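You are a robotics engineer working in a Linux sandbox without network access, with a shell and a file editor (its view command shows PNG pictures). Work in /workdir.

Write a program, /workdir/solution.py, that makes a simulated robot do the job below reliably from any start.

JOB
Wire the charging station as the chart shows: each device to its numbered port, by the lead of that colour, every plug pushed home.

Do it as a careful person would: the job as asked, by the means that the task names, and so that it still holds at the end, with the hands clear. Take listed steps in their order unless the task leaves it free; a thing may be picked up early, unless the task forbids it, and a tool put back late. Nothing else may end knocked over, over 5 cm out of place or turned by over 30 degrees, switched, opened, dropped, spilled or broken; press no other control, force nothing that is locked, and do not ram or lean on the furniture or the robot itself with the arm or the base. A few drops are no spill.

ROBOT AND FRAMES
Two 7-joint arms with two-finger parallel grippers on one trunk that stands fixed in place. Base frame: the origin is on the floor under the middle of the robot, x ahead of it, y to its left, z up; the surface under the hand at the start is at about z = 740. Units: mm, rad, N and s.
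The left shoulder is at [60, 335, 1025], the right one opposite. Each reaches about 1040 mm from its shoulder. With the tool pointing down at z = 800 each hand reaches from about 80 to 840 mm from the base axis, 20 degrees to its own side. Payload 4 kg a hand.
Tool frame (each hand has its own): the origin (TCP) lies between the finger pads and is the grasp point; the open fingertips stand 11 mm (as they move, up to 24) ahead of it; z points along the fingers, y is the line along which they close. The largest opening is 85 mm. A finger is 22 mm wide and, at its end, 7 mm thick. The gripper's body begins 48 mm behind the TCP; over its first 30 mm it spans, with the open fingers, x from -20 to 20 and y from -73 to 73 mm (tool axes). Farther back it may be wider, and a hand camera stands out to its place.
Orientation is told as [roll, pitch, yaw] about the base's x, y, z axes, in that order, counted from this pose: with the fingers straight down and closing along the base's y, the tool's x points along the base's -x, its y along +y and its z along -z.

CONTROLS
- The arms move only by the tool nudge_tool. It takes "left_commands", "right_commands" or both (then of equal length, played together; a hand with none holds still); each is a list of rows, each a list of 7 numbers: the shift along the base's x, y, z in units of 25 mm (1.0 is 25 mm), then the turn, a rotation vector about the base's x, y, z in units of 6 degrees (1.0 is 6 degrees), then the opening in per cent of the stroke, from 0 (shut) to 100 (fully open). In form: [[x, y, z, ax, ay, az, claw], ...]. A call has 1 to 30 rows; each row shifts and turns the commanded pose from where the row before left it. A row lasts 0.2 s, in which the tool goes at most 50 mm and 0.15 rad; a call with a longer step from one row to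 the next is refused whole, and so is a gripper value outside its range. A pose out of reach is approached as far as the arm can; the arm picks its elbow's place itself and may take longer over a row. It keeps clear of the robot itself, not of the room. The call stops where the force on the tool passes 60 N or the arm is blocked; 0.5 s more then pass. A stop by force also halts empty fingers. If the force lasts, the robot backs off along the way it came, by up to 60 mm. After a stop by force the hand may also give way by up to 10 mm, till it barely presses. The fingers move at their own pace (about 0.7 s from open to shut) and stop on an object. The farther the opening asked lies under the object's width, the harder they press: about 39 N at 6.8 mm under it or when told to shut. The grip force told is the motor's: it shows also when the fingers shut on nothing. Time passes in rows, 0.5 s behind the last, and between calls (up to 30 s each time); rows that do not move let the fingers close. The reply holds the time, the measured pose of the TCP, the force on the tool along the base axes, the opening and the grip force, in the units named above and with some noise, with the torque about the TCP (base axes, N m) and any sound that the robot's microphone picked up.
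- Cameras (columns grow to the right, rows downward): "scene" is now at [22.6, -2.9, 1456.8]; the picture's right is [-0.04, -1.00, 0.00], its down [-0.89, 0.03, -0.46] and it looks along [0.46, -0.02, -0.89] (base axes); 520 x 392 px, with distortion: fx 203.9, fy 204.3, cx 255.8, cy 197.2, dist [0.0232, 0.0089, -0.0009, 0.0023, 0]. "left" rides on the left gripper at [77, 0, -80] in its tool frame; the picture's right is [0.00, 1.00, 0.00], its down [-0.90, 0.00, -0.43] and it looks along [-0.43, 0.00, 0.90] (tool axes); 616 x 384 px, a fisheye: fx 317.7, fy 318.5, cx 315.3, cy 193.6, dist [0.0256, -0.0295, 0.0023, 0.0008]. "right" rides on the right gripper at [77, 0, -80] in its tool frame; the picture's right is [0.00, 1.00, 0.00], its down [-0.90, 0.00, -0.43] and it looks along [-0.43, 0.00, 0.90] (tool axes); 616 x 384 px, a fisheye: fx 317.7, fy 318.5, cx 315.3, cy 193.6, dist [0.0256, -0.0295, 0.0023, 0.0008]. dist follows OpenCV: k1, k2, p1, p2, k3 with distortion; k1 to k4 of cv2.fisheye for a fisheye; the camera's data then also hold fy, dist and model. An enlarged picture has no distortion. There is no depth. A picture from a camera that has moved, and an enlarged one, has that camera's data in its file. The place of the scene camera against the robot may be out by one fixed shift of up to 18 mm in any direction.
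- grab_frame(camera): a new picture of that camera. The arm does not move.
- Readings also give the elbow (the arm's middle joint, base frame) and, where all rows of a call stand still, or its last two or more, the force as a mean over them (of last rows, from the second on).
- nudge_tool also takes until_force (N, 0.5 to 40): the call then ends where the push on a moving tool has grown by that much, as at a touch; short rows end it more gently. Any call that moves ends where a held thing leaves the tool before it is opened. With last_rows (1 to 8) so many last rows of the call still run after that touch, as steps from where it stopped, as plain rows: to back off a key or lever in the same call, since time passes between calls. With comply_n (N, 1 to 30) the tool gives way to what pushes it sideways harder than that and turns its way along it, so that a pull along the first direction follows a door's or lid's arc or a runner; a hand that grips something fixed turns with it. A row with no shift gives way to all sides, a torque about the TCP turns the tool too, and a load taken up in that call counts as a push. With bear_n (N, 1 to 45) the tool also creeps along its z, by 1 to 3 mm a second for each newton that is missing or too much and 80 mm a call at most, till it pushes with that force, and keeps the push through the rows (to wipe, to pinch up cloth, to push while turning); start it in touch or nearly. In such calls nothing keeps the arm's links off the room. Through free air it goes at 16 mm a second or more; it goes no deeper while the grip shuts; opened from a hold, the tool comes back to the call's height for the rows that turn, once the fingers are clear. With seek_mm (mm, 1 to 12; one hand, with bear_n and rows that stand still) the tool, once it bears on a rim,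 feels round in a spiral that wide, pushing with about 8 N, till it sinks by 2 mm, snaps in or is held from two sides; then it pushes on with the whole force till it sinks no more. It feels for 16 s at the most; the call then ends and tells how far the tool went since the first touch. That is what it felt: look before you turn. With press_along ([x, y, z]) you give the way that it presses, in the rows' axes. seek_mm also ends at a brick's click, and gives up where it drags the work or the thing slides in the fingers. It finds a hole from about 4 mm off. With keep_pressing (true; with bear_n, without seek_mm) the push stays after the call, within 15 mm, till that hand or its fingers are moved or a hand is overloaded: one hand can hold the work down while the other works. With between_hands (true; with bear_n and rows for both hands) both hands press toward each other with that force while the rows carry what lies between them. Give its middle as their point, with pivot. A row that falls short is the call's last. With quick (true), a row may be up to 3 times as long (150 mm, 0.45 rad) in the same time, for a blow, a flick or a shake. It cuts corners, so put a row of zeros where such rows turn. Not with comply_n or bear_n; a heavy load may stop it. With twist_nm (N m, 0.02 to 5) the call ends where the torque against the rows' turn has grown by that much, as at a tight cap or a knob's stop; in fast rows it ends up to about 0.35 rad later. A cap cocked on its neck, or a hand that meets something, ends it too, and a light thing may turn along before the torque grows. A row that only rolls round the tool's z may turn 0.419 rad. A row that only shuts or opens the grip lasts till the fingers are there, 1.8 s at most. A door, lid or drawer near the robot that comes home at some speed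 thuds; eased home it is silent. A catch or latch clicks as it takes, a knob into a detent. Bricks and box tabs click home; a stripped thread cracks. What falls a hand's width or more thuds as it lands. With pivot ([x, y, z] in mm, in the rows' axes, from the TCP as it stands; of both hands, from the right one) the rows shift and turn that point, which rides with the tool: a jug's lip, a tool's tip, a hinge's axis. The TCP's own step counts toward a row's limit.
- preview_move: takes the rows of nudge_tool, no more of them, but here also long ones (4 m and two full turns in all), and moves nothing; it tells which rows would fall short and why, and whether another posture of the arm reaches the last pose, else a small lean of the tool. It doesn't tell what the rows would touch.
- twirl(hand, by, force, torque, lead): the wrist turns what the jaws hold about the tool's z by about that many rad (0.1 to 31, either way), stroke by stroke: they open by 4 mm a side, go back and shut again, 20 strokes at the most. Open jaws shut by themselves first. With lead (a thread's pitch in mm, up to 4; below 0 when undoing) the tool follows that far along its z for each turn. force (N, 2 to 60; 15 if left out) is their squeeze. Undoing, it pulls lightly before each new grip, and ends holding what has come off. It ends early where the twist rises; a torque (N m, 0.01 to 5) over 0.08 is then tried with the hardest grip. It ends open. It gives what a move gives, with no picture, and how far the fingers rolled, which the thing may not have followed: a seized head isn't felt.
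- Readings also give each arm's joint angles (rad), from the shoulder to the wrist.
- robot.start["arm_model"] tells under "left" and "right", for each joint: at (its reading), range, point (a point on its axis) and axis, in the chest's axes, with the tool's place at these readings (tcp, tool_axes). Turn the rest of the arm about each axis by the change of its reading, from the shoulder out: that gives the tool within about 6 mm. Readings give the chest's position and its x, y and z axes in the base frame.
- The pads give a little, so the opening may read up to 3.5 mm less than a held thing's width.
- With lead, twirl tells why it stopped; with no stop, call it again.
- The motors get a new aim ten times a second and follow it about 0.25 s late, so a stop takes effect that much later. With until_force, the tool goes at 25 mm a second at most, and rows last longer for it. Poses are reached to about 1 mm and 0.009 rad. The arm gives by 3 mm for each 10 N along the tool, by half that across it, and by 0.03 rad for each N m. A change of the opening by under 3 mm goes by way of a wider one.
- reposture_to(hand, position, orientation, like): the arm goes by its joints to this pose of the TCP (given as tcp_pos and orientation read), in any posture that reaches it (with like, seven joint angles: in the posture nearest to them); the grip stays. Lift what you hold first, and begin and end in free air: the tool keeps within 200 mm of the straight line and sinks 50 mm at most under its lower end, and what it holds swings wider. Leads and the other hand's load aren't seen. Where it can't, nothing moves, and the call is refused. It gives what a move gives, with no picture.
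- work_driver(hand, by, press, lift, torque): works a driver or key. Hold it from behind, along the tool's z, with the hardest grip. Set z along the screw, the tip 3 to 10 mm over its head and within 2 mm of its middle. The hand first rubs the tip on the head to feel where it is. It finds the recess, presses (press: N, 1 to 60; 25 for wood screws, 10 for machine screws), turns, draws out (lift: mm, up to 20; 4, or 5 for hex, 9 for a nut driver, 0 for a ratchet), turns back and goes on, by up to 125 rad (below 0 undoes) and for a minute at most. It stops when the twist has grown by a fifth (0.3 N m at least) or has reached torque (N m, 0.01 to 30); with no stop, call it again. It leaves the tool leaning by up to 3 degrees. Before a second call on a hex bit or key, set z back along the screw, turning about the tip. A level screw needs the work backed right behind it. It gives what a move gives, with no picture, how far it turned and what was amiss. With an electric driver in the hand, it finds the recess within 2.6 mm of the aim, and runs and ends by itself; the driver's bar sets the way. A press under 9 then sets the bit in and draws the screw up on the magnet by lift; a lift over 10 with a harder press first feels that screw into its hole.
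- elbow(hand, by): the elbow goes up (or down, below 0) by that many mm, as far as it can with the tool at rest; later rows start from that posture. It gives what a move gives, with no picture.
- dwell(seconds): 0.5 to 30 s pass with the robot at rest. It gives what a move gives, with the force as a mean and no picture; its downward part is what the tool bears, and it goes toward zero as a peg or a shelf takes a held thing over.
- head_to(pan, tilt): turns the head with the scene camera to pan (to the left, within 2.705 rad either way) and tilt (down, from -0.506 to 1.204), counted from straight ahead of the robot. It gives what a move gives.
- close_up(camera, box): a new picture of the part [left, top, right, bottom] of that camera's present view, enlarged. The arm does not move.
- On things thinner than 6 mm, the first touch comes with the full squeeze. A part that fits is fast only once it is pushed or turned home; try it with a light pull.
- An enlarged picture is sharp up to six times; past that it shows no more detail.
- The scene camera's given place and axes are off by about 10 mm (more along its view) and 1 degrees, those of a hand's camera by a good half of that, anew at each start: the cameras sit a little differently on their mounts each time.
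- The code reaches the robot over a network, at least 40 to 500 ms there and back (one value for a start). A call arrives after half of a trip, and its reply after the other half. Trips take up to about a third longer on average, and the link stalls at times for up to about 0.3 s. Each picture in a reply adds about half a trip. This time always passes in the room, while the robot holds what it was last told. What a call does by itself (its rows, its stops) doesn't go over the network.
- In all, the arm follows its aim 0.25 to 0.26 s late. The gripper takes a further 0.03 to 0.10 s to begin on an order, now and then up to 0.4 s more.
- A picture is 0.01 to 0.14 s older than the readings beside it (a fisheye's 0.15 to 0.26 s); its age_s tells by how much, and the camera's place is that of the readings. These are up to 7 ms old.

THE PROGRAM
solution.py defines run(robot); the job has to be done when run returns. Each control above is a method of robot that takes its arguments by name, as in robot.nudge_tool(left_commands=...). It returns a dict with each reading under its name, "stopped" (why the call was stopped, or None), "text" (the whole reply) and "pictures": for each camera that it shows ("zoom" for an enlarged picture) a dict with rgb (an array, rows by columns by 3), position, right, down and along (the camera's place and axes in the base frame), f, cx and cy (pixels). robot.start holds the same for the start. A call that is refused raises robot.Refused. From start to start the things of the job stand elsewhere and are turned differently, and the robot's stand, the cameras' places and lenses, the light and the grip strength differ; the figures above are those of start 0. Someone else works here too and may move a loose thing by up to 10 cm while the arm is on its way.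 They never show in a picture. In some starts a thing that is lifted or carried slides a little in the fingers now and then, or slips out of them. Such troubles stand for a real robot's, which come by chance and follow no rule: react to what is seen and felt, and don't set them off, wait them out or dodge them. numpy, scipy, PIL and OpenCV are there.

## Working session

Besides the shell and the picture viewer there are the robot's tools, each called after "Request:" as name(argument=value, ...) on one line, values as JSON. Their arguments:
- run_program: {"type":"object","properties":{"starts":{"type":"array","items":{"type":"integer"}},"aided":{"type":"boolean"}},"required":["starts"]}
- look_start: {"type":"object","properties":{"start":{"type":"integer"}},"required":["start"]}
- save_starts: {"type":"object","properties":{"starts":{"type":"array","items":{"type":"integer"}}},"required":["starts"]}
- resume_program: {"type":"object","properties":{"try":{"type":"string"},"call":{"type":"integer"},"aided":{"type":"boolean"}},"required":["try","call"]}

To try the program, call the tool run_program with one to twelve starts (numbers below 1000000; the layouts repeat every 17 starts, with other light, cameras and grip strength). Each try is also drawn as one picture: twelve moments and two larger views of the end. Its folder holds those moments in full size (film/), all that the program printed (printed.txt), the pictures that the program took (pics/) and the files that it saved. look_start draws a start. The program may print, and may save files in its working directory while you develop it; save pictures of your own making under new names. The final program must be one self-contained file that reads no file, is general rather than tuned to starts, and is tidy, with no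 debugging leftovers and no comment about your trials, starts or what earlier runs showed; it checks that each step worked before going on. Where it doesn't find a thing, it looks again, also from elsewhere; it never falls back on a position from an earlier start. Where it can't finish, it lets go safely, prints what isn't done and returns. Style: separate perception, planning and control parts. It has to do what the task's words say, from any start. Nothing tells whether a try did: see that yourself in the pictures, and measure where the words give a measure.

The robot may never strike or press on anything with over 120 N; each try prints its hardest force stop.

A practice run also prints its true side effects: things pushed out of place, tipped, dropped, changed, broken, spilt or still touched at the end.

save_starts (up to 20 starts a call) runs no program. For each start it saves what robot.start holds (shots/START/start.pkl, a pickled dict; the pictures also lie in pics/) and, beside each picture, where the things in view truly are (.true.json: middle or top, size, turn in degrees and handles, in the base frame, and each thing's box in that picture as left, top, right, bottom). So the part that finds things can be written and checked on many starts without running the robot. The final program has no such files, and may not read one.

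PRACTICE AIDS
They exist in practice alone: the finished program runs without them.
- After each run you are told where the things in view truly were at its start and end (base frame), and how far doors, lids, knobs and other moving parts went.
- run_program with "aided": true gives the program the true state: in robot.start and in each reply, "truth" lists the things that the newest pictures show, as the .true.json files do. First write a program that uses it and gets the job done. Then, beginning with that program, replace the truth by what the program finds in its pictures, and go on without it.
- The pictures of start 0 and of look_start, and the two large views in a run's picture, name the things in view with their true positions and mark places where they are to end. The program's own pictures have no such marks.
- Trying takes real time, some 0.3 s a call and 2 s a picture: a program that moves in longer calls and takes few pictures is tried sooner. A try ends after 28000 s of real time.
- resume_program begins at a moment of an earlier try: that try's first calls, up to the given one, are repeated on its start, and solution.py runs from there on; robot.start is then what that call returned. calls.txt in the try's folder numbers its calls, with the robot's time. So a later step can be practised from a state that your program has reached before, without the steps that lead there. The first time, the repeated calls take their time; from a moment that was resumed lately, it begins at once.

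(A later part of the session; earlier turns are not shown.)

```bash
cd /workdir && sed -n 520,1010p solution.py
```

```text
    ends = []
    for colour, tint in tint_maps(balanced, 0.3).items():
        tips = u_tips((tint > 0.45) & inside, ndimage.maximum_filter(balanced.min(axis=-1), 13) > 0.7)
        if tips is None:
            return None
        ends += [(column, row, colour) for row, column in tips]
    ends.sort()
    runs = [ends[k:k + CHARGER_PORTS] for k in range(len(ends) - CHARGER_PORTS + 1)]
    runs = [run for run in runs if len({end[2] for end in run}) == CHARGER_PORTS]
    if not runs:
        return None
    at_charger = min(runs, key=lambda run: run[-1][0] - run[0][0])
    numbered = [colour for _, _, colour in at_charger]
    wires = []
    for rank, (column, row, colour) in enumerate(end for end in ends if end not in at_charger):
        icon = balanced[max(row - 26, 0):max(row - 10, 1), max(column - 5, 0):column + 6]
        wires.append(Wire(colour, numbered.index(colour) + 1, rank, np.median(icon.reshape(-1, 3), axis=0)))
    return wires


def u_tips(mask, on_paper):
    """The two upper ends, as (row, column), of the largest U drawn in a mask, or None."""
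    labels, _ = ndimage.label(mask, np.ones((3, 3)))
    best, best_size = None, 150
    for label, (rows, columns) in enumerate(ndimage.find_objects(labels), 1):
        shape = labels[rows, columns] == label
        height, width = shape.shape
        arms, count = ndimage.label(shape[:int(height * 0.7)], np.ones((3, 3)))
        hollow = shape.mean() < 0.5 and shape[int(height * 0.7):].any(axis=0).mean() > 0.8
        if count == 2 and hollow and min(height, width) > 20 and shape.sum() > best_size \
                and on_paper[rows, columns][shape].mean() > 0.7:
            cells = [np.argwhere(arms == arm) for arm in (1, 2)]
            best = [(rows.start + int(cell[0, 0]), columns.start + int(cell[:20, 1].mean())) for cell in cells]
            best_size = shape.sum()
    return best


def match_devices(wires, shades):
    """For each wire, which of the real devices (their colours, from left to right) its icon shows."""
    def looks(shade):
        return np.concatenate([[0.35 * np.log(shade.mean() + 0.03)], shade / (shade.mean() + 0.03)])

    icons = np.array([looks(wire.shade) for wire in wires])
    devices = np.array([looks(shade) for shade in shades])
    unlike = np.linalg.norm((icons - icons.mean(axis=0))[:, None] - (devices - devices.mean(axis=0)), axis=-1)
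    out_of_order = np.abs(np.array([wire.place for wire in wires])[:, None] - np.arange(len(shades)))
    return linear_sum_assignment(unlike + 0.1 * out_of_order)[1]


# ----------------------------------------------------------------------------
# Perception: the plug between the fingers
# ----------------------------------------------------------------------------

@dataclass
class Hold:
    """How a plug sits in the hand: its middle ahead of, left of and below the TCP, and its nose-down pitch."""
    ahead: float
    left: float
    below: float
    pitch: float


def hand_axes(hand):
    """Ahead, left and up for a hand at this pose, as columns."""
    return Rotation.from_euler("xyz", hand[3:]).as_matrix()


def edge(profile, near, reach, sign):
    """Where a profile rises (sign 1) or falls (-1) most steeply within reach of an index."""
    slope = sign * ndimage.gaussian_filter1d(profile, 1.5, order=1)
    first, last = np.clip([int(near - reach), int(near + reach)], 1, len(slope) - 2)
    best = first + int(np.argmax(slope[first:last + 1]))
    return best + vertex(*slope[best - 1:best + 2])


def measure_hold(view, hand, colour, below, grey):
    """The held plug's pose from its front, rear and side edges, or None if it is not there."""
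    ahead, left, up = hand_axes(hand).T
    grid = Grid(hand[:3] - (below - BODY_HEIGHT / 2) * up, ahead, left, (60, 24), 8.0)
    tint = tint_maps(view.sample(grid.points())[0] / grey, 0.12)[colour]
    mm = grid.per_mm
    body = cv2.blur(tint, (int(10 * mm) | 1, int(27 * mm) | 1), borderType=cv2.BORDER_CONSTANT)
    if body.max() < 0.5:
        return None
    row, column = ndimage.center_of_mass(body > 0.95 * body.max())
    sideways = tint[max(int(row - 5 * mm), 0):int(row + 9 * mm)].mean(axis=0)
    column = np.mean([edge(sideways, column - sign * BODY_WIDTH / 2 * mm, 2.5 * mm, sign) for sign in (1, -1)])
    offset = np.abs(np.arange(tint.shape[1]) - column) / mm
    front = edge(tint[:, offset < 3.0].mean(axis=1), row + 15 * mm, 9 * mm, -1)
    rear = edge(tint[:, (offset > 3.2) & (offset < 4.6)].mean(axis=1), row - 15 * mm, 9 * mm, 1)
    seen = view.project(grid.point(np.array([front, rear]), np.array([column, column])))[:, 1]
    aside = float((grid.point(row, column) - hand[:3]) @ left)
    corner = np.array([BODY_LENGTH, BODY_HEIGHT]) / 2 - BODY_ROUNDING

    def misses(x):
        diagonal = Rotation.from_rotvec(x[1] * left).apply(corner[0] * ahead + corner[1] * up)
        middle = hand[:3] + x[0] * ahead + aside * left - below * up
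        return view.project(np.array([middle + diagonal, middle - diagonal]))[:, 1] - seen

    forward, pitch = least_squares(misses, [0.0, 0.0], x_scale=[1.0, 0.05]).x
    return Hold(float(forward), aside, below, float(pitch))


# ----------------------------------------------------------------------------
# Perception: the state of the whole job
# ----------------------------------------------------------------------------

@dataclass(eq=False)
class Port:
    """A port, the colour that belongs in it, and its place from the middle of the charger's ports."""
    name: str
    colour: str
    offset: np.ndarray
    occupied: bool = False
    home: bool = False


@dataclass
class Station:
    """The row of ports.  Each hand has its own estimate of the middle, which suits its camera."""
    middles: dict
    yaw: float
    ports: list

    @property
    def middle(self):
        return np.mean(list(self.middles.values()), axis=0)

    def point(self, port, hand=None):
        return self.middles.get(hand, self.middle) + port.offset

    def local(self, points):
        """Points as (depth behind the ports' faces, distance to the left)."""
        return (np.asarray(points) - self.middle) @ np.column_stack([heading(self.yaw), across(self.yaw)])

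    def on_table(self, points):
        return place(np.atleast_2d(points), np.append(self.middle[:2], TABLE_Z + BODY_HEIGHT / 2), self.yaw)

    def plug_space(self, port, length):
        """Points on a plug that sits in the port, and on its cable."""
        return place(patch((-length, 0), (-BODY_WIDTH / 2, BODY_WIDTH / 2), 3.0), self.point(port), self.yaw)


@dataclass(eq=False)
class End:
    """A loose end of a lead: its plug, if that shows, and the cable's line from there on."""
    colour: str
    plug: Plug
    line: np.ndarray

    @property
    def point(self):
        return self.plug.centre if self.plug else self.line[0]


class Survey:
    """What the scene camera shows: the occupied ports, the loose ends and all that is in the way."""

    def __init__(self, station, views):
        self.station = station
        near, far = WORK_DEPTH
        middle = station.on_table(((near + far) / 2, 0.0))[0] + 2 * UP
        self.table = TableMap(plan_grid(middle, station.yaw, (far - near, 2 * WORK_HALF_WIDTH), 1.0), views)
        for port in station.ports:
            least = 0.35 if port.home else 0.6
            port.occupied = plug_share(views, station, port, least) > least
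            port.home = port.home and port.occupied
        self.lead_points = {colour: self.table.points_of(colour) for colour in COLOURS}
        self.ends = {colour: self.loose_ends(colour) for colour in COLOURS}
        clutter = self.table.clutter()
        self.clutter = clutter[station.local(clutter)[:, 0] > HAND_DEPTH[0]]
        self.fixtures = np.vstack([station.on_table(patch((-6, 0), (-STATION_HALF_WIDTH, STATION_HALF_WIDTH), 3.0)),
                                   *(station.plug_space(port, 55) for port in station.ports if port.occupied)])

    def ports(self, colour, occupied=None):
        return [port for port in self.station.ports if port.colour == colour and occupied in (None, port.occupied)]

    def loose_ends(self, colour):
        missing = len(self.ports(colour, False))
        if not missing or len(self.lead_points[colour]) < 100:
            return []
        ends = [End(colour, plug, self.table.trace(colour, plug.tail, plug.yaw + np.pi))
                for plug in self.table.plugs(colour)[:missing]]
        while len(ends) < missing:
            ends.append(End(colour, None, (ends[0].line if ends else self.cable_line(colour))[::-1]))
        return ends

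    def cable_line(self, colour):
        """The line of a lead that shows no loose plug: from its port, or else from end to end."""
        points, backward = self.lead_points[colour], self.station.yaw + np.pi
        for port in self.ports(colour, True):
            leaving = self.station.point(port) + 25 * heading(backward)
            return self.table.trace(colour, min(points, key=lambda point: np.linalg.norm(point - leaving)), backward)
        lines = [self.table.trace(colour, points[len(points) // 2], yaw) for yaw in np.arange(8) * np.pi / 4]
        best = max(range(4), key=lambda k: len(lines[k]) + len(lines[k + 4]))
        return np.vstack([lines[best][:0:-1], lines[best + 4]])

    def upright_bend(self, colour):
        """The bend of a loose lead that stands with one leg above the other, as an end, or None.
        Such a lead shows at half its length and runs out in a single line."""
        ends = self.ends[colour] if len(self.ends[colour]) == 2 else []
        plugs = [end.point for end in ends if end.plug and end.plug.score > 0.75]
        lines = [line for end in ends if len(end.line) > 15 for line in (end.line, end.line[::-1])]
        for line in (line for line in lines if all(np.linalg.norm(plug - line[0]) > 35 for plug in plugs)):
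            inward = line[15] - line[0]
            along, aside = in_frame(self.lead_points[colour], line[0], np.arctan2(inward[1], inward[0])).T
            first, last = np.percentile(along, (1, 99))
            half_width = np.percentile(np.abs(aside[along < first + 80]), 95)
            if first > -30 and 0.45 < (last - first) / LEAD_LENGTH < 0.62 and half_width < 11:
                return End(colour, None, line)
        return None


def plug_share(views, station, port, least):
    """How much of a plug's place in a port has at least that much of its colour, from 0 to 1."""
    body = place(patch((-22, -8), (-3.5, 3.5)), station.point(port) + 2 * UP, station.yaw)[None]
    shares = [0.0]
    for view in views:
        colours, inside = view.sample(body)
        if inside.all():
            shares.append((tint_maps(colours / table_grey(view.rgb), 0.7)[port.colour] > least).mean())
    return max(shares)


# ----------------------------------------------------------------------------
# Planning
# ----------------------------------------------------------------------------

GRIP_BEHIND, GRIP_AHEAD = 3.5, 9.0
BODY_OPENINGS = (24.0, 18.0)
CABLE_OPENINGS = (22.0, 14.0)
SHORT_REACH = 62.0
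LEASH = 300.0
CLUTTER_MARGIN = 50.0
# A lead that is laid down by its bend: how far ahead its plugs touch down, and where they come to lie.
TOUCH_DOWN = 260.0
LAID_LENGTH, LAID_HALF_WIDTH = 200.0, 42.0
MOST_LIFTS = 6
# A loose lead that lies on another nearer than this to the fingers is lifted along with it.
SHEDDING = 105.0


@dataclass
class Grip:
    """Where the fingers take a lead.  `yaw` points to the plug's tip; the plug's
    middle is `reach` away.  A crowded grip may put a finger on another cable."""
    end: End
    point: np.ndarray
    yaw: float
    opening: float
    reach: float
    crowded: bool = False

    @property
    def on_body(self):
        return self.reach <= GRIP_BEHIND


@dataclass
class Spot:
    """A place on the table, and the way that the plugs point from there."""
    point: np.ndarray
    yaw: float


@dataclass
class Move:
    """Takes a lead by a grip to a port, or else to one of some spots.  A lead that
    is taken near its `bend` is lifted whole, and the spots are for the bend.  One
    that stands `upright` is tipped over where it is."""
    grip: Grip
    port: Port = None
    spots: list = field(default_factory=list)
    bend: Spot = None
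    upright: bool = False


def distance_to(things, points):
    return cKDTree(things[:, :2]).query(points[:, :2])[0] if len(things) else np.full(len(points), np.inf)


def distance_to_segments(point, start, ends):
    ways = (ends - start)[:, :2]
    share = np.clip(ways @ (point - start)[:2] / np.maximum((ways ** 2).sum(axis=1), 1e-9), 0, 1)
    return np.linalg.norm(share[:, None] * ways - (point - start)[:2], axis=1)


def fingers_fit(point, yaw, opening, held_width, own, others):
    """Whether the fingers can come down and close there on nothing but the thing between them."""
    def hit(points, inner):
        along, aside = np.abs(in_frame(points, point, yaw)).T
        return np.sum((along < FINGER_WIDTH / 2 + 1.5) & (aside >= inner)
                      & (aside < opening / 2 + FINGER_THICKNESS + 1.5))

    return hit(own, held_width / 2 + 2.5) + hit(others, 0.0) < 3


def knuckles_clear(station, point, yaw):
    """Whether the wider parts of the hand keep off the devices."""
    return station.local(place(patch((-16, 16), (-45, 45), 100), point, yaw))[:, 0].max() < -4


def body_grip(station, end, own, others, seeming_width, reach):
    point = end.plug.centre - reach * heading(end.plug.yaw)
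    for opening in BODY_OPENINGS:
        if fingers_fit(point, end.plug.yaw, opening, seeming_width, own, others) \
                and knuckles_clear(station, point, end.plug.yaw):
            return Grip(end, point, end.plug.yaw, opening, reach)
    return None


def pinch(station, end, index, own, others, crowded=False):
    """The grip on the cable at a point of an end's line, if there is room for it."""
    forward = end.line[index - 2] - end.line[index + 2]
    point, yaw = end.line[index], np.arctan2(forward[1], forward[0])
    reach = TRACE_STEP * index + (BODY_LENGTH / 2 + 3 if end.plug else 0)
    if knuckles_clear(station, point, yaw) \
            and fingers_fit(point, yaw, CABLE_OPENINGS[-1] + 4, CABLE_WIDTH + 6, own, others):
        return Grip(end, point, yaw, CABLE_OPENINGS[-1], reach, crowded)
    return None


def cable_grips(station, end, own, others, crowded=False):
    """Places to pinch the cable, from the plug on, some way apart."""
    index = 5 if end.plug else 9
    while index < min(len(end.line) - 3, 0.6 * LEAD_LENGTH / TRACE_STEP):
        grip = pinch(station, end, index, own, others, crowded)
        if grip and station.local(grip.point)[0] > HAND_DEPTH[0]:
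            yield grip
            index += 6
        index += 1


def middle_of(ends):
    """The better traced end of a loose lead and the index of the lead's middle on its line, or None."""
    end = max(ends, key=lambda end: len(end.line))
    if len(end.line) > 0.8 * WHOLE_LINE:
        return end, len(end.line) // 2 - (3 if end.plug else 0)
    return (end, int(WHOLE_LINE / 2) - 4) if end.plug and len(end.line) > 0.65 * WHOLE_LINE else None


def bend_at(line, index):
    inward = line[index - 18] + line[index + 18] - 2 * line[index]
    return Spot(line[index], np.arctan2(inward[1], inward[0]))


def legs_cross(line):
    """Whether a lead touches or crosses itself."""
    near = np.array(list(cKDTree(line[:, :2]).query_pairs(9.0))).reshape(-1, 2)
    return bool(np.any(np.abs(near[:, 0] - near[:, 1]) > 12))


def reach_from(hand, points):
    return np.linalg.norm(points[..., :2] - SHOULDER[hand], axis=-1)


def reaches_down(hand, points):
    return (reach_from(hand, points) > LOW_REACH[0]) & (reach_from(hand, points) < LOW_REACH[1])


def spread(cost, usable, points, apart, most):
    """The indices of the cheapest usable points that lie some way apart."""
    chosen, usable = [], usable.copy()
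    while usable.any() and len(chosen) < most:
        chosen.append(int(np.argmin(np.where(usable, cost, np.inf))))
        usable &= np.linalg.norm(points - points[chosen[-1]], axis=1) > apart
    return chosen


class Planner:
    """Proposes moves, best first.

    A lead goes before those that are wired between its legs, and before those
    that it lies on.  A lead that is far from its ports, or that lies under
    another, is first lifted out by its bend and laid on top, before its ports.
    Where that cannot be done, its plugs go in stages, and a plug that cannot be
    gripped is drawn clear by its front half or its cable.  No plug passes its
    mate, which would twist the lead."""

    def __init__(self, station):
        self.station = station
        self.landings = {colour: [] for colour in COLOURS}
        self.pinches = dict.fromkeys(COLOURS, 0)
        self.misses = dict.fromkeys(COLOURS, 0)
        self.history = []
        self.setbacks = []
        self.survey = None

    def note(self, move, spot, worked):
        colour = move.grip.end.colour
        self.history.append(move)
        self.pinches[colour] = 0 if move.grip.on_body or move.bend else self.pinches[colour] + 1
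        self.misses[colour] = 0 if worked else self.misses[colour] + 1
        if move.bend:
            self.landings[colour].append(spot)
        if not worked:
            self.setbacks.append(move.grip)

    def tried(self, colour, kind):
        """How many moves of a kind have been made with a lead."""
        return sum(move.grip.end.colour == colour and bool(kind(move)) for move in self.history)

    def failures(self, grip):
        return sum(other.end.colour == grip.end.colour and np.linalg.norm(other.point - grip.point) < 10
                   for other in self.setbacks)

    def moves(self, survey):
        self.survey = survey
        loose = [colour for colour in COLOURS if survey.ends[colour]]
        lifts = {colour: self.lifting_moves(colour) for colour in loose}
        for colour in loose:
            if self.tried(colour, lambda move: move.upright) < 3:
                yield from self.tipping_moves(colour)
        for colour in sorted(loose, key=lambda colour: self.effort(colour, lifts[colour])):
            if not self.lies_well(colour):
                for lead in (colour, *self.neighbours(colour)):
                    yield from (move for _, move in lifts[lead])
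            yield from self.wiring_moves(colour)
            yield from self.staging_moves(colour)
            if self.tried(colour, lambda move: move.grip.reach < 0) < 3:
                yield from self.parting_moves(colour)
            if self.pinches[colour] < 2:
                yield from self.freeing_moves(colour, SHORT_REACH)
            yield from self.wiring_moves(colour, crowded=True)
            yield from self.staging_moves(colour, crowded=True)
            yield from self.freeing_moves(colour, LEAD_LENGTH)

    def effort(self, colour, lifts):
        """The rank of a lead among those that are still to be wired, given the ways to lift it."""
        if len(self.survey.ends[colour]) == 1:
            effort = -1000.0
        elif self.lies_well(colour) or self.stays_twisted(colour):
            effort = 0.2 * self.way(colour)
        else:
            effort = min((cost for cost, _ in lifts), default=500.0)
        troubles = sum(grip.end.colour == colour for grip in self.setbacks) + len(self.landings[colour])
        return (effort + 450 * sum(self.encloses(other, colour) for other in self.loose_besides(colour))
                + 150 * max(troubles - 4, 0))

    def encloses(self, outer, inner):
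        """Whether the ports of one lead lie on both sides of those of another."""
        first, last = (port.offset for port in self.survey.ports(outer))
        return all((port.offset - first) @ (port.offset - last) < 0 for port in self.survey.ports(inner))

    def loose_besides(self, colour):
        return [other for other in COLOURS if other != colour and self.survey.ends[other]]

    def before(self, port):
        return self.station.point(port) - 110 * heading(self.station.yaw)

    def landing(self, colour):
        """Where the middle between a lead's plugs had best lie."""
        return np.mean([self.before(port) for port in self.survey.ports(colour)], axis=0)

    def way(self, colour):
        middle = np.mean([end.point for end in self.survey.ends[colour]], axis=0)
        return np.linalg.norm((middle - self.landing(colour))[:2])

    def neighbours(self, colour):
        """The leads that lie on a lead or close to its loose plugs, unless lifting them has not helped."""
        plugs = np.array([end.point for end in self.survey.ends[colour]])
        return [other for other in self.loose_besides(colour) if len(self.landings[other]) < 3
                and (other in self.on_top_of(colour) or distance_to(self.survey.lead_points[other], plugs).min() < 22)]

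    def on_top_of(self, colour):
        return {other for end in self.survey.ends[colour] for _, other in self.survey.table.coverings(colour, end.line)}

    def lies_well(self, colour):
        """Whether a lead can be wired from where it lies."""
        ends = self.survey.ends[colour]
        if not all(self.plug_grip(end) for end in ends):
            return False
        return len(ends) == 1 or (
            all(np.cos(end.plug.yaw - self.station.yaw) > 0.6 for end in ends) and self.way(colour) < 115
            and not legs_cross(ends[0].line) and self.misses[colour] < 2 and not self.on_top_of(colour))

    def stays_twisted(self, colour):
        """Whether a lead's legs still cross after it has been let hang to part them."""
        return (any(legs_cross(end.line) for end in self.survey.ends[colour])
                and self.tried(colour, lambda move: move.bend and legs_cross(move.grip.end.line)) >= 2)

    def surroundings(self, colour):
        points = self.survey.lead_points
        return points[colour], np.vstack([self.survey.fixtures, *(points[c] for c in COLOURS if c != colour)])

    def plug_grip(self, end, crowded=False, reach=GRIP_BEHIND):
        """The grip on an end's plug, if there is room for it; a crowded one does not heed the cables."""
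        if end.plug is None or distance_to(self.survey.clutter, end.point[None])[0] < 20:
            return None
        own, others = (np.empty((0, 3)), self.survey.fixtures) if crowded else self.surroundings(end.colour)
        grip = body_grip(self.station, end, own, others, BODY_WIDTH + BODY_HEIGHT, reach)
```

```bash
cd /workdir && sed -n 1010,1460p solution.py
```

```text
        grip = body_grip(self.station, end, own, others, BODY_WIDTH + BODY_HEIGHT, reach)
        return replace(grip, crowded=crowded) if grip and self.failures(grip) < 2 else None

    def cable_pinches(self, end):
        """Ways to take an end by its cable, the best first."""
        own, others = self.surroundings(end.colour)
        clear = cable_grips(self.station, end, own, np.vstack([others, self.survey.clutter]))
        crowded = cable_grips(self.station, end, own[:0], np.vstack([self.survey.fixtures, self.survey.clutter]), True)
        return [grip for grip in (*clear, *crowded) if not self.failures(grip)][:4]

    def tipping_moves(self, colour):
        """Moves that pinch both legs of an upright lead, near its bend."""
        bend = self.survey.upright_bend(colour)
        if bend is None:
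            return []
        others = np.vstack([self.surroundings(colour)[1], self.survey.clutter])
        grips = (pinch(self.station, bend, index, others[:0], others, True)
                 for index in range(10, min(len(bend.line) - 3, 30), 3))
        return [Move(replace(grip, opening=CABLE_OPENINGS[0]), spots=[Spot(grip.point, grip.yaw)], upright=True)
                for grip in grips if grip and not self.failures(grip)]

    def lifting_moves(self, colour):
        """Moves that lift a lead by its bend and lay it down before its ports, as (cost, move), the best first."""
        ends = self.survey.ends[colour]
        found = len(ends) == 2 and len(self.landings[colour]) < MOST_LIFTS and middle_of(ends)
        if not found or self.stays_twisted(colour):
            return []
        end, middle = found
        bend, landings, moves = bend_at(end.line, middle), {}, []
        for cost, grip in self.bend_grips(end, middle):
            hands = tuple(hand for hand in HANDS if reaches_down(hand, grip.point))
            if hands and hands not in landings:
                landings[hands] = self.landing_spots(colour, hands)
            if landings.get(hands):
                costs, spots = zip(*landings[hands])
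                moves.append((cost + costs[0], Move(grip, spots=list(spots), bend=bend)))
        return sorted(moves, key=lambda entry: entry[0])

    def bend_grips(self, end, middle):
        """Pinches near the middle of a lead and away from the loose leads that lie on it, as (cost, grip)."""
        own, others = self.surroundings(end.colour)
        others = np.vstack([others, self.survey.clutter])
        loads = [index for index, other in self.survey.table.coverings(end.colour, end.line)
                 if len(self.survey.ends[other]) == 2]

        def cost(index):
            clear = TRACE_STEP * min((abs(index - load) for load in loads), default=np.inf)
            return 0.4 * (index - middle) ** 2 + 10 * max(SHEDDING - clear, 0)

        grips = {}
        for index in sorted(range(middle - 16, middle + 17), key=cost):
            grip = all(abs(index - other) > 3 for other in grips) and pinch(self.station, end, index, own, others)
            if grip and not self.failures(grip):
                grips[index] = grip
        return [(cost(index), grip) for index, grip in grips.items()]

    def landing_spots(self, colour, hands):
        """Spots for a bend that leave its plugs clear and near their ports and other leads free, as (cost, spot)."""
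        survey, station = self.survey, self.station
        local = patch((HAND_DEPTH[0] + 2, -190), (-WORK_HALF_WIDTH + 90, WORK_HALF_WIDTH - 90), 8.0)
        turns = np.repeat(np.linspace(-0.9, 0.9, 13), len(local))
        bends = station.on_table(np.tile(local, (13, 1)))
        forward, leftward = (np.array([axis(station.yaw + turn) for turn in turns]) for axis in (heading, across))
        middles, touch_downs = bends + LAID_LENGTH * forward, bends + TOUCH_DOWN * forward
        usable = np.any([reaches_down(hand, bends) & (reach_from(hand, touch_downs) < HIGH_REACH)
                         for hand in hands], axis=0) & (station.local(touch_downs)[:, 0] < -30)

        things = self.surroundings(colour)[1]
        loose = np.vstack([things[:0], *(survey.lead_points[other] for other in self.loose_besides(colour))])
        cost = np.linalg.norm((middles - self.landing(colour))[:, :2], axis=1) + 60 * np.abs(turns)
        cost += 300 * np.maximum(np.abs(turns) - 0.5, 0) + 3 * np.maximum(30 - distance_to(things, bends), 0)
        for earlier in self.landings[colour]:
            cost += 2 * np.maximum(16 - np.linalg.norm(bends - earlier.point, axis=1), 0)
        for side in (-LAID_HALF_WIDTH * leftward, LAID_HALF_WIDTH * leftward):
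            room = distance_to(things, middles + side)
            cost += 6 * np.maximum(36 - room, 0)
            usable &= room > 18
            for ahead in np.linspace(25, TOUCH_DOWN, 6):
                leg = bends + ahead * forward + side
                usable &= distance_to(survey.clutter, leg) > 25
                cost += 6 * (distance_to(loose, leg) < 25)
        return [(cost[index], Spot(bends[index], station.yaw + turns[index]))
                for index in spread(cost, usable, np.hstack([bends, touch_downs]), 40, 6)]

    def anchor(self, end):
        """Where the other end of a lead is."""
        return ([other.point for other in self.survey.ends[end.colour] if other is not end]
                + [self.station.point(port) for port in self.survey.ports(end.colour, True)])[0]

    def port_for(self, end):
        """The free port on the end's own side of its lead."""
        leftward = across(self.station.yaw)
        side = (end.point - self.anchor(end)) @ leftward
        return max(self.survey.ports(end.colour, False), key=lambda port: side * port.offset @ leftward)

    def kept_apart(self, end, points):
        """How far points lie to the end's own side of its mate."""
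        port = self.port_for(end)
        other = next(other for other in self.survey.ports(end.colour) if other is not port)
        return (points - self.anchor(end)) @ unit(port.offset - other.offset)

    def wiring_moves(self, colour, crowded=False):
        """Moves that plug an end in; first the one whose mate is drawn to where it has more room."""
        moves, things = [], self.surroundings(colour)[1]
        forward, leftward = heading(self.station.yaw), across(self.station.yaw)
        for end in self.survey.ends[colour]:
            grip, port = self.plug_grip(end, crowded), self.port_for(end)
            seat = self.station.point(port) - BODY_LENGTH / 2 * forward
            span = np.linalg.norm(seat - self.anchor(end))
            if grip and span < LEASH and self.kept_apart(end, seat) > 15:
                way = seat - end.point
                mate = self.anchor(end) + 0.4 * (way @ forward) * forward + 0.7 * (way @ leftward) * leftward
                room = distance_to(things, np.array([mate, mate - 30 * forward])).min()
                moves.append((0.3 * span + 3 * max(45 - room, 0) + 150 * self.failures(grip), Move(grip, port)))
        return [move for _, move in sorted(moves, key=lambda entry: entry[0])]

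    def staging_moves(self, colour, crowded=False):
        """Moves that lay a plug nearer to its port, or turn it so that the hand there can take it."""
        moves = []
        for end in self.survey.ends[colour]:
            grip, wanted = self.plug_grip(end, crowded), self.before(self.port_for(end))
            spots = self.free_spots(grip, wanted) if grip else []
            if spots:
                gain = np.linalg.norm((grip.point - wanted)[:2]) - np.linalg.norm((spots[0].point - wanted)[:2])
                moves.append((gain, Move(grip, spots=spots)))
        blocked = len(moves) < len(self.survey.ends[colour])
        return [move for gain, move in sorted(moves, key=lambda entry: -entry[0]) if gain > 40 or not blocked]

    def near_by(self, end):
        """A place a little way from an end, towards its port."""
        return 0.6 * end.point + 0.4 * self.before(self.port_for(end))

    def parting_moves(self, colour):
        """Moves that take a hemmed-in plug by its front half and lay it clear."""
        grips = [self.plug_grip(end, reach=-GRIP_AHEAD) for end in self.survey.ends[colour] if not self.plug_grip(end)]
        return [Move(grip, spots=self.free_spots(grip, self.near_by(grip.end))) for grip in grips if grip]

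    def freeing_moves(self, colour, longest):
        """Moves that take a plug by its cable, at most so far from it, to where it can be gripped.  No end
        is turned round like this: were it a bend taken for a plug, the plugs would swing off the table."""
        moves = []
        for end in self.survey.ends[colour]:
            for grip in self.cable_pinches(end):
                cost = grip.reach + 1000 * grip.crowded + 2000 * (self.plug_grip(end) is not None)
                if grip.reach < longest and (cost < 1000 or longest > SHORT_REACH):
                    carried = grip.reach < SHORT_REACH and np.cos(grip.yaw - self.station.yaw) > 0
                    spots = self.free_spots(grip, self.near_by(end)) if carried else []
                    moves.append((cost, Move(grip, spots=spots or self.drawing_spots(grip))))
        return [move for _, move in sorted(moves, key=lambda entry: entry[0])]

    def within_bounds(self, grip, points):
        """Which points a grip may be taken to: over bare table, and not so far as to pull the other plug out."""
        depth, aside = self.station.local(points).T
        usable = (depth > HAND_DEPTH[0]) & (depth < HAND_DEPTH[1]) & (np.abs(aside) < WORK_HALF_WIDTH - 40)
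        for port in self.survey.ports(grip.end.colour, True):
            usable &= np.linalg.norm(points - self.station.point(port), axis=1) < LEASH + 50 - grip.reach
        return usable & (distance_to(self.survey.clutter, points) > CLUTTER_MARGIN)

    def drawing_spots(self, grip):
        """Spots to which a cable is pulled so that its plug follows."""
        yaws = grip.yaw + np.array([0.0, 0.6, -0.6, 1.2, -1.2, 1.8, -1.8])
        points = np.array([grip.point - 70 * heading(yaw) for yaw in yaws])
        return [Spot(point, grip.yaw + (yaw - grip.yaw) / 2)
                for point, yaw, usable in zip(points, yaws, self.within_bounds(grip, points)) if usable]

    def free_spots(self, grip, wanted):
        """Spots that leave a grip's plug lying clear, those that leave it near `wanted` first."""
        survey, station, end = self.survey, self.station, grip.end
        local = patch(PLUG_DEPTH, (-WORK_HALF_WIDTH + 40, WORK_HALF_WIDTH - 40), 8.0)
        middles = station.on_table(local)
        halfway = int(LEAD_LENGTH / TRACE_STEP / 2)
        bend = end.line[min(halfway, len(end.line) - 1)]
        ahead, aside = in_frame(middles, bend, station.yaw).T
        yaws = station.yaw + np.clip(np.arctan2(aside, np.maximum(ahead, 100)), -0.4, 0.4)
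        headings = np.array([heading(yaw) for yaw in yaws])
        points = middles - grip.reach * headings

        things = np.vstack([self.surroundings(end.colour)[1], end.line[halfway + 20:], self.anchor(end)])
        room = distance_to(things, middles)
        cost = np.linalg.norm((middles - wanted)[:, :2], axis=1) + 5 * np.maximum(40 - room, 0)
        cost += 2 * np.maximum(22 - distance_to(things, middles - 32 * headings), 0)
        cost += np.maximum(PLUG_DEPTH[0] + 60 - local[:, 0], 0)
        for other in (other for ends in survey.ends.values() for other in ends if other is not end):
            cost += 60 * (distance_to_segments(other.point, bend, middles) < 24)
            if other.colour != end.colour:
                cost += 25 * np.any([distance_to_segments(at, bend, middles) < 9 for at in other.line[::4]], axis=0)

        span = max(LEASH - 15, np.linalg.norm(end.point - self.anchor(end)) - 30)
        usable = (room > 27) & self.within_bounds(grip, points) & (np.linalg.norm(middles - end.point, axis=1) > 20)
        usable &= (np.linalg.norm(middles - self.anchor(end), axis=1) < span) & (self.kept_apart(end, middles) > 40)
        usable &= distance_to(survey.clutter, middles) > CLUTTER_MARGIN
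        return [Spot(points[index], yaws[index]) for index in spread(cost, usable, points, 45, 6)]


# ----------------------------------------------------------------------------
# Control: the robot and its arms
# ----------------------------------------------------------------------------

OUT_OF_REACH = "out of reach"


class Trouble(Exception):
    """A step did not work; the program looks again and plans anew."""


def pose(position, yaw=0.0, pitch=0.0, roll=0.0):
    return np.array([*position, roll, pitch, yaw], float)


def shifted(base, shift):
    return base + np.array([*shift, 0.0, 0.0, 0.0])


class Rig:
    """The robot with its latest readings."""

    def __init__(self, robot):
        self.robot = robot
        self.readings = dict(robot.start)
        self.sounds = []
        self.arms = {name: Arm(self, name) for name in HANDS}
        self.scene_mount = np.zeros(6)
        self.head = self.scene = None

    def call(self, control, **arguments):
        try:
            reply = getattr(self.robot, control)(**arguments)
        except self.robot.Refused as refusal:
            raise Trouble(f"{control} was refused: {refusal}") from refusal
        self.readings.update(reply)
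        self.sounds += [line for line in reply["text"].splitlines() if line.startswith("heard")]
        return reply

    def heard(self, sound):
        return any(sound in line for line in self.sounds)

    def enlarge(self, camera, whole, points, mount):
        """A close-up of the part of the view `whole` that holds the points."""
        pixels = whole.project(points)
        size = np.array(whole.picture["rgb"].shape[1::-1])
        low = np.clip(pixels.min(axis=0), 0, size - 40)
        high = np.clip(pixels.max(axis=0), low + 40, size)
        reply = self.call("close_up", camera=camera, box=[int(round(edge)) for edge in (*low, *high)])
        return View(reply["pictures"]["zoom"], mount)

    def turn_head(self, pan, tilt):
        if self.head != (pan, tilt):
            self.call("head_to", pan=pan, tilt=tilt)
            self.call("dwell", seconds=0.5)
            self.head, self.scene = (pan, tilt), self.call("grab_frame", camera="scene")["pictures"]["scene"]

    def scene_close_up(self, points):
        return self.enlarge("scene", View(self.scene, self.scene_mount), points, self.scene_mount)


class Arm:
    """One arm.  Poses are [x, y, z, roll, pitch, yaw]; the yaw is not wrapped,
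    so that the wrist turns the way on which it has room."""

    def __init__(self, rig, name):
        self.rig, self.name, self.side = rig, name, SIDE[name]
        self.mount = np.zeros(6)
        self.aim = self.measured_near(self.side * WRIST_MIDDLE)
        self.claw = self.width / STROKE * 100

    def reading(self, key):
        return np.array(self.rig.readings[f"{self.name}_{key}"], float)

    def measured_near(self, yaw):
        """The measured pose, its yaw within half a turn of the given one."""
        now = np.concatenate([self.reading("tcp_pos"), self.reading("orientation")])
        now[5] = yaw + wrap(now[5] - yaw)
        return now

    @property
    def measured(self):
        return self.measured_near(self.aim[5])

    @property
    def width(self):
        return float(self.reading("grip_width"))

    def wrist_yaw(self, yaw):
        return self.side * WRIST_MIDDLE + wrap(yaw - self.side * WRIST_MIDDLE)

    def rows(self, waypoints, step, turn):
        rows, start = [], self.aim
        for goal in waypoints:
            count = int(np.ceil(max(np.linalg.norm(goal[:3] - start[:3]) / step,
                                    np.linalg.norm(goal[3:] - start[3:]) / turn, 1)))
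            way = np.linspace(start, goal, count + 1)
            for before, after in zip(way, way[1:]):
                rotation = Rotation.from_matrix(tool_axes(*after[3:]) @ tool_axes(*before[3:]).T)
                rows.append([*((after[:3] - before[:3]) / 25), *(np.degrees(rotation.as_rotvec()) / 6),
                             np.clip(self.claw, 0, 100)])
            start = goal
        return [[float(value) for value in row] for row in rows]

    def move(self, *waypoints, step=40.0, settle=0, **options):
        """Goes through the waypoints; returns why it was stopped, or None."""
        rows = self.rows([*waypoints, *[waypoints[-1]] * settle], step, 0.13)
        for first in range(0, len(rows), 30):
            reply = self.rig.call("nudge_tool", **{f"{self.name}_commands": rows[first:first + 30]}, **options)
            if reply["stopped"] or OUT_OF_REACH in reply["text"]:
                self.aim = self.measured
                return reply["stopped"] or OUT_OF_REACH
        self.aim = waypoints[-1]
        return None

    def go(self, *waypoints, **options):
        """A move that has to arrive."""
        stopped = self.move(*waypoints, **options)
        if stopped:
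            raise Trouble(f"the {self.name} arm did not arrive: {stopped}")

    def approach(self, *waypoints, **options):
        """A move that may fall short of its poses; returns whether nothing else than the arm's reach held it back."""
        return self.move(*waypoints, **options) in (None, OUT_OF_REACH)

    def take_out_error(self):
        """Counts the next move from where the hand really is; for a hand in free air."""
        self.aim = np.concatenate([self.measured[:3], self.aim[3:]])

    def set_opening(self, millimetres):
        self.claw = millimetres / STROKE * 100
        self.move(self.aim, settle=2)

    def reaches(self, *waypoints):
        rows = self.rows(waypoints, 200.0, 0.8)
        return "every row is in reach" in self.rig.call("preview_move", **{f"{self.name}_commands": rows})["text"]

    def park(self):
        """Takes the arm out of the scene camera's view, in a posture from which it reaches the most."""
        goal = pose(PARK_POSITION * [1, self.side, 1], self.side * PARK_YAW)
        if self.move(goal) or np.abs(self.reading("joint angles") - PARK_JOINTS).max() > 0.8:
            self.rig.call("reposture_to", hand=self.name, position=goal[:3].tolist(), orientation=goal[3:].tolist(),
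                          like=PARK_JOINTS)
            self.aim = self.measured_near(goal[5])

    def camera(self):
        """The hand camera's whole view from where the arm stands, without a picture."""
        now = self.measured
        axes = tool_axes(*now[3:])
        right, down, along = (axes @ CAMERA_AXES_IN_TOOL).T
        picture = dict(self.rig.robot.start["pictures"][self.name], position=now[:3] + axes @ CAMERA_IN_TOOL,
                       right=right, down=down, along=along)
        return View(picture, self.mount)

    def look(self, points):
        return self.rig.enlarge(self.name, self.camera(), points, self.mount)


# ----------------------------------------------------------------------------
# Control: finding the station
# ----------------------------------------------------------------------------

HEAD_POSES = ((0.0, 1.0), (0.25, 0.9), (-0.25, 0.9), (0.0, 1.15), (0.0, 0.75))
# Viewpoints of a left hand: distance, elevation, and the tool's yaw, pitch and roll.
CHARGER_VIEWPOINTS = ((200, 0.62, 0.0, -0.55, 0.0), (185, 0.75, -0.25, -0.35, 0.0), (185, 0.75, 0.55, -0.35, 0.0),
                      (185, 0.75, 0.0, -0.35, -0.3), (180, 0.86, 0.0, -0.08, 0.0))
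DEVICE_VIEWPOINTS = ((175, 0.9, 0.0, -0.1, 0.0), (200, 0.55, 0.0, -0.6, 0.0), (190, 0.7, 0.3, -0.4, 0.0))


def face_corners(middle, yaw, width, height):
    return [middle + left * width / 2 * across(yaw) + up * height / 2 * UP for left in (-1, 1) for up in (-1, 1)]


def sight_charger(rig):
    """Finds the charger's ports with the scene camera; returns the close-up and their pixels in it."""
    for pan, tilt in HEAD_POSES:
        rig.turn_head(pan, tilt)
        area = rig.scene_close_up(place(patch((-230, 230), (-400, 400), 500), np.array([600, 0, TABLE_Z]), 0.0))
        for middle, yaw in charger_candidates(area)[:3]:
            view = rig.scene_close_up(place(patch((-90, 90), (-150, 150), 500), middle, yaw))
            for guess in sorted(STATION_YAWS, key=lambda guess: abs(guess - yaw / 2)):
                pixels = find_charger_ports(view, middle, guess, 45)
                if pixels is not None:
                    return view, pixels
    raise Trouble("the charger was not found")


def look_from(arm, target, station_yaw, viewpoint, width):
    """A close-up of the upright face round a target, or None if the arm cannot get to the viewpoint."""
    distance, elevation, yaw, pitch, roll = viewpoint
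    yaw = station_yaw + arm.side * yaw
    lens = target - distance * (np.cos(elevation) * heading(yaw) - np.sin(elevation) * UP)
    goal = pose(lens - tool_axes(arm.side * roll, pitch, yaw) @ CAMERA_IN_TOOL, yaw, pitch, arm.side * roll)
    if not arm.reaches(goal) or arm.move(goal, settle=2):
        return None
    return arm.look(face_corners(target, station_yaw, width, 90))


def calibrate_hand(arm, middle, yaw):
    """Corrects the hand camera's mount from several views of the charger; returns its ports' middle and yaw."""
    sightings = []
    for viewpoint in CHARGER_VIEWPOINTS:
        view = look_from(arm, middle, yaw, viewpoint, 190 if sightings else 230)
        pixels = view and find_charger_ports(view, middle, yaw, 15 if sightings else 45)
        if pixels is not None:
            if not sightings:
                middle, yaw = row_pose(view, pixels)
            sightings.append((view, pixels))
    for count in range(len(sightings), 2, -1):
        fits = [fit_charger(some, middle, yaw) for some in combinations(sightings, count)]
        fitted_middle, fitted_yaw, mount, miss = min(fits, key=lambda fit: fit[-1])
        if miss < 1.5:
            arm.mount = mount
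            return fitted_middle, fitted_yaw
    raise Trouble(f"the {arm.name} hand did not get a clear sight of the charger")


def find_device_ports(arm, middle, yaw):
    """The ports on the arm's side of the charger as (offset from `middle`, the device's colour)."""
    target = middle + arm.side * (CHARGER_SIZE[1] / 2 + STATION_HALF_WIDTH) / 2 * across(yaw)
    width = STATION_HALF_WIDTH - CHARGER_SIZE[1] / 2
    groups = []
    for viewpoint in DEVICE_VIEWPOINTS:
        view = look_from(arm, target, yaw, viewpoint, width + 20)
        for point, contrast in find_slots(view, target, yaw, (22, width), 6) if view else []:
            if contrast > 0.4:
                group = next((g for g in groups if abs((g[0][1] - point) @ across(yaw)) < 5), None)
                groups.append([(view, point)]) if group is None else group.append((view, point))
    ports = []
    for group in groups:
        if len(group) > 1:
            views, points = zip(*group)
            point, miss = triangulate(views, points)
            if miss < 1.5 and abs(point[2] - middle[2]) < 4:
                point = np.mean([view.hit(view.project(p), middle, UP) for view, p in group], axis=0)
                ports.append((point - middle, face_colour(views[-1], point, yaw)))
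    return ports


def find_wires(rig, middle, yaw):
    """Reads the chart, turning the head if need be."""
    home = rig.head
    try:
        for pan, tilt in (home, *HEAD_POSES[1:]):
            rig.turn_head(pan, tilt)
            for width in (720, 520):
                view = rig.scene_close_up(face_corners(chart_grid(middle, yaw).middle, yaw, width, 300))
                wires = read_chart(view, middle, yaw)
                if wires:
                    return wires
        raise Trouble("the chart could not be read")
    finally:
        rig.turn_head(*home)


def find_station(rig):
    """Measures all ports, reads the chart and registers the scene camera against the hands."""
```

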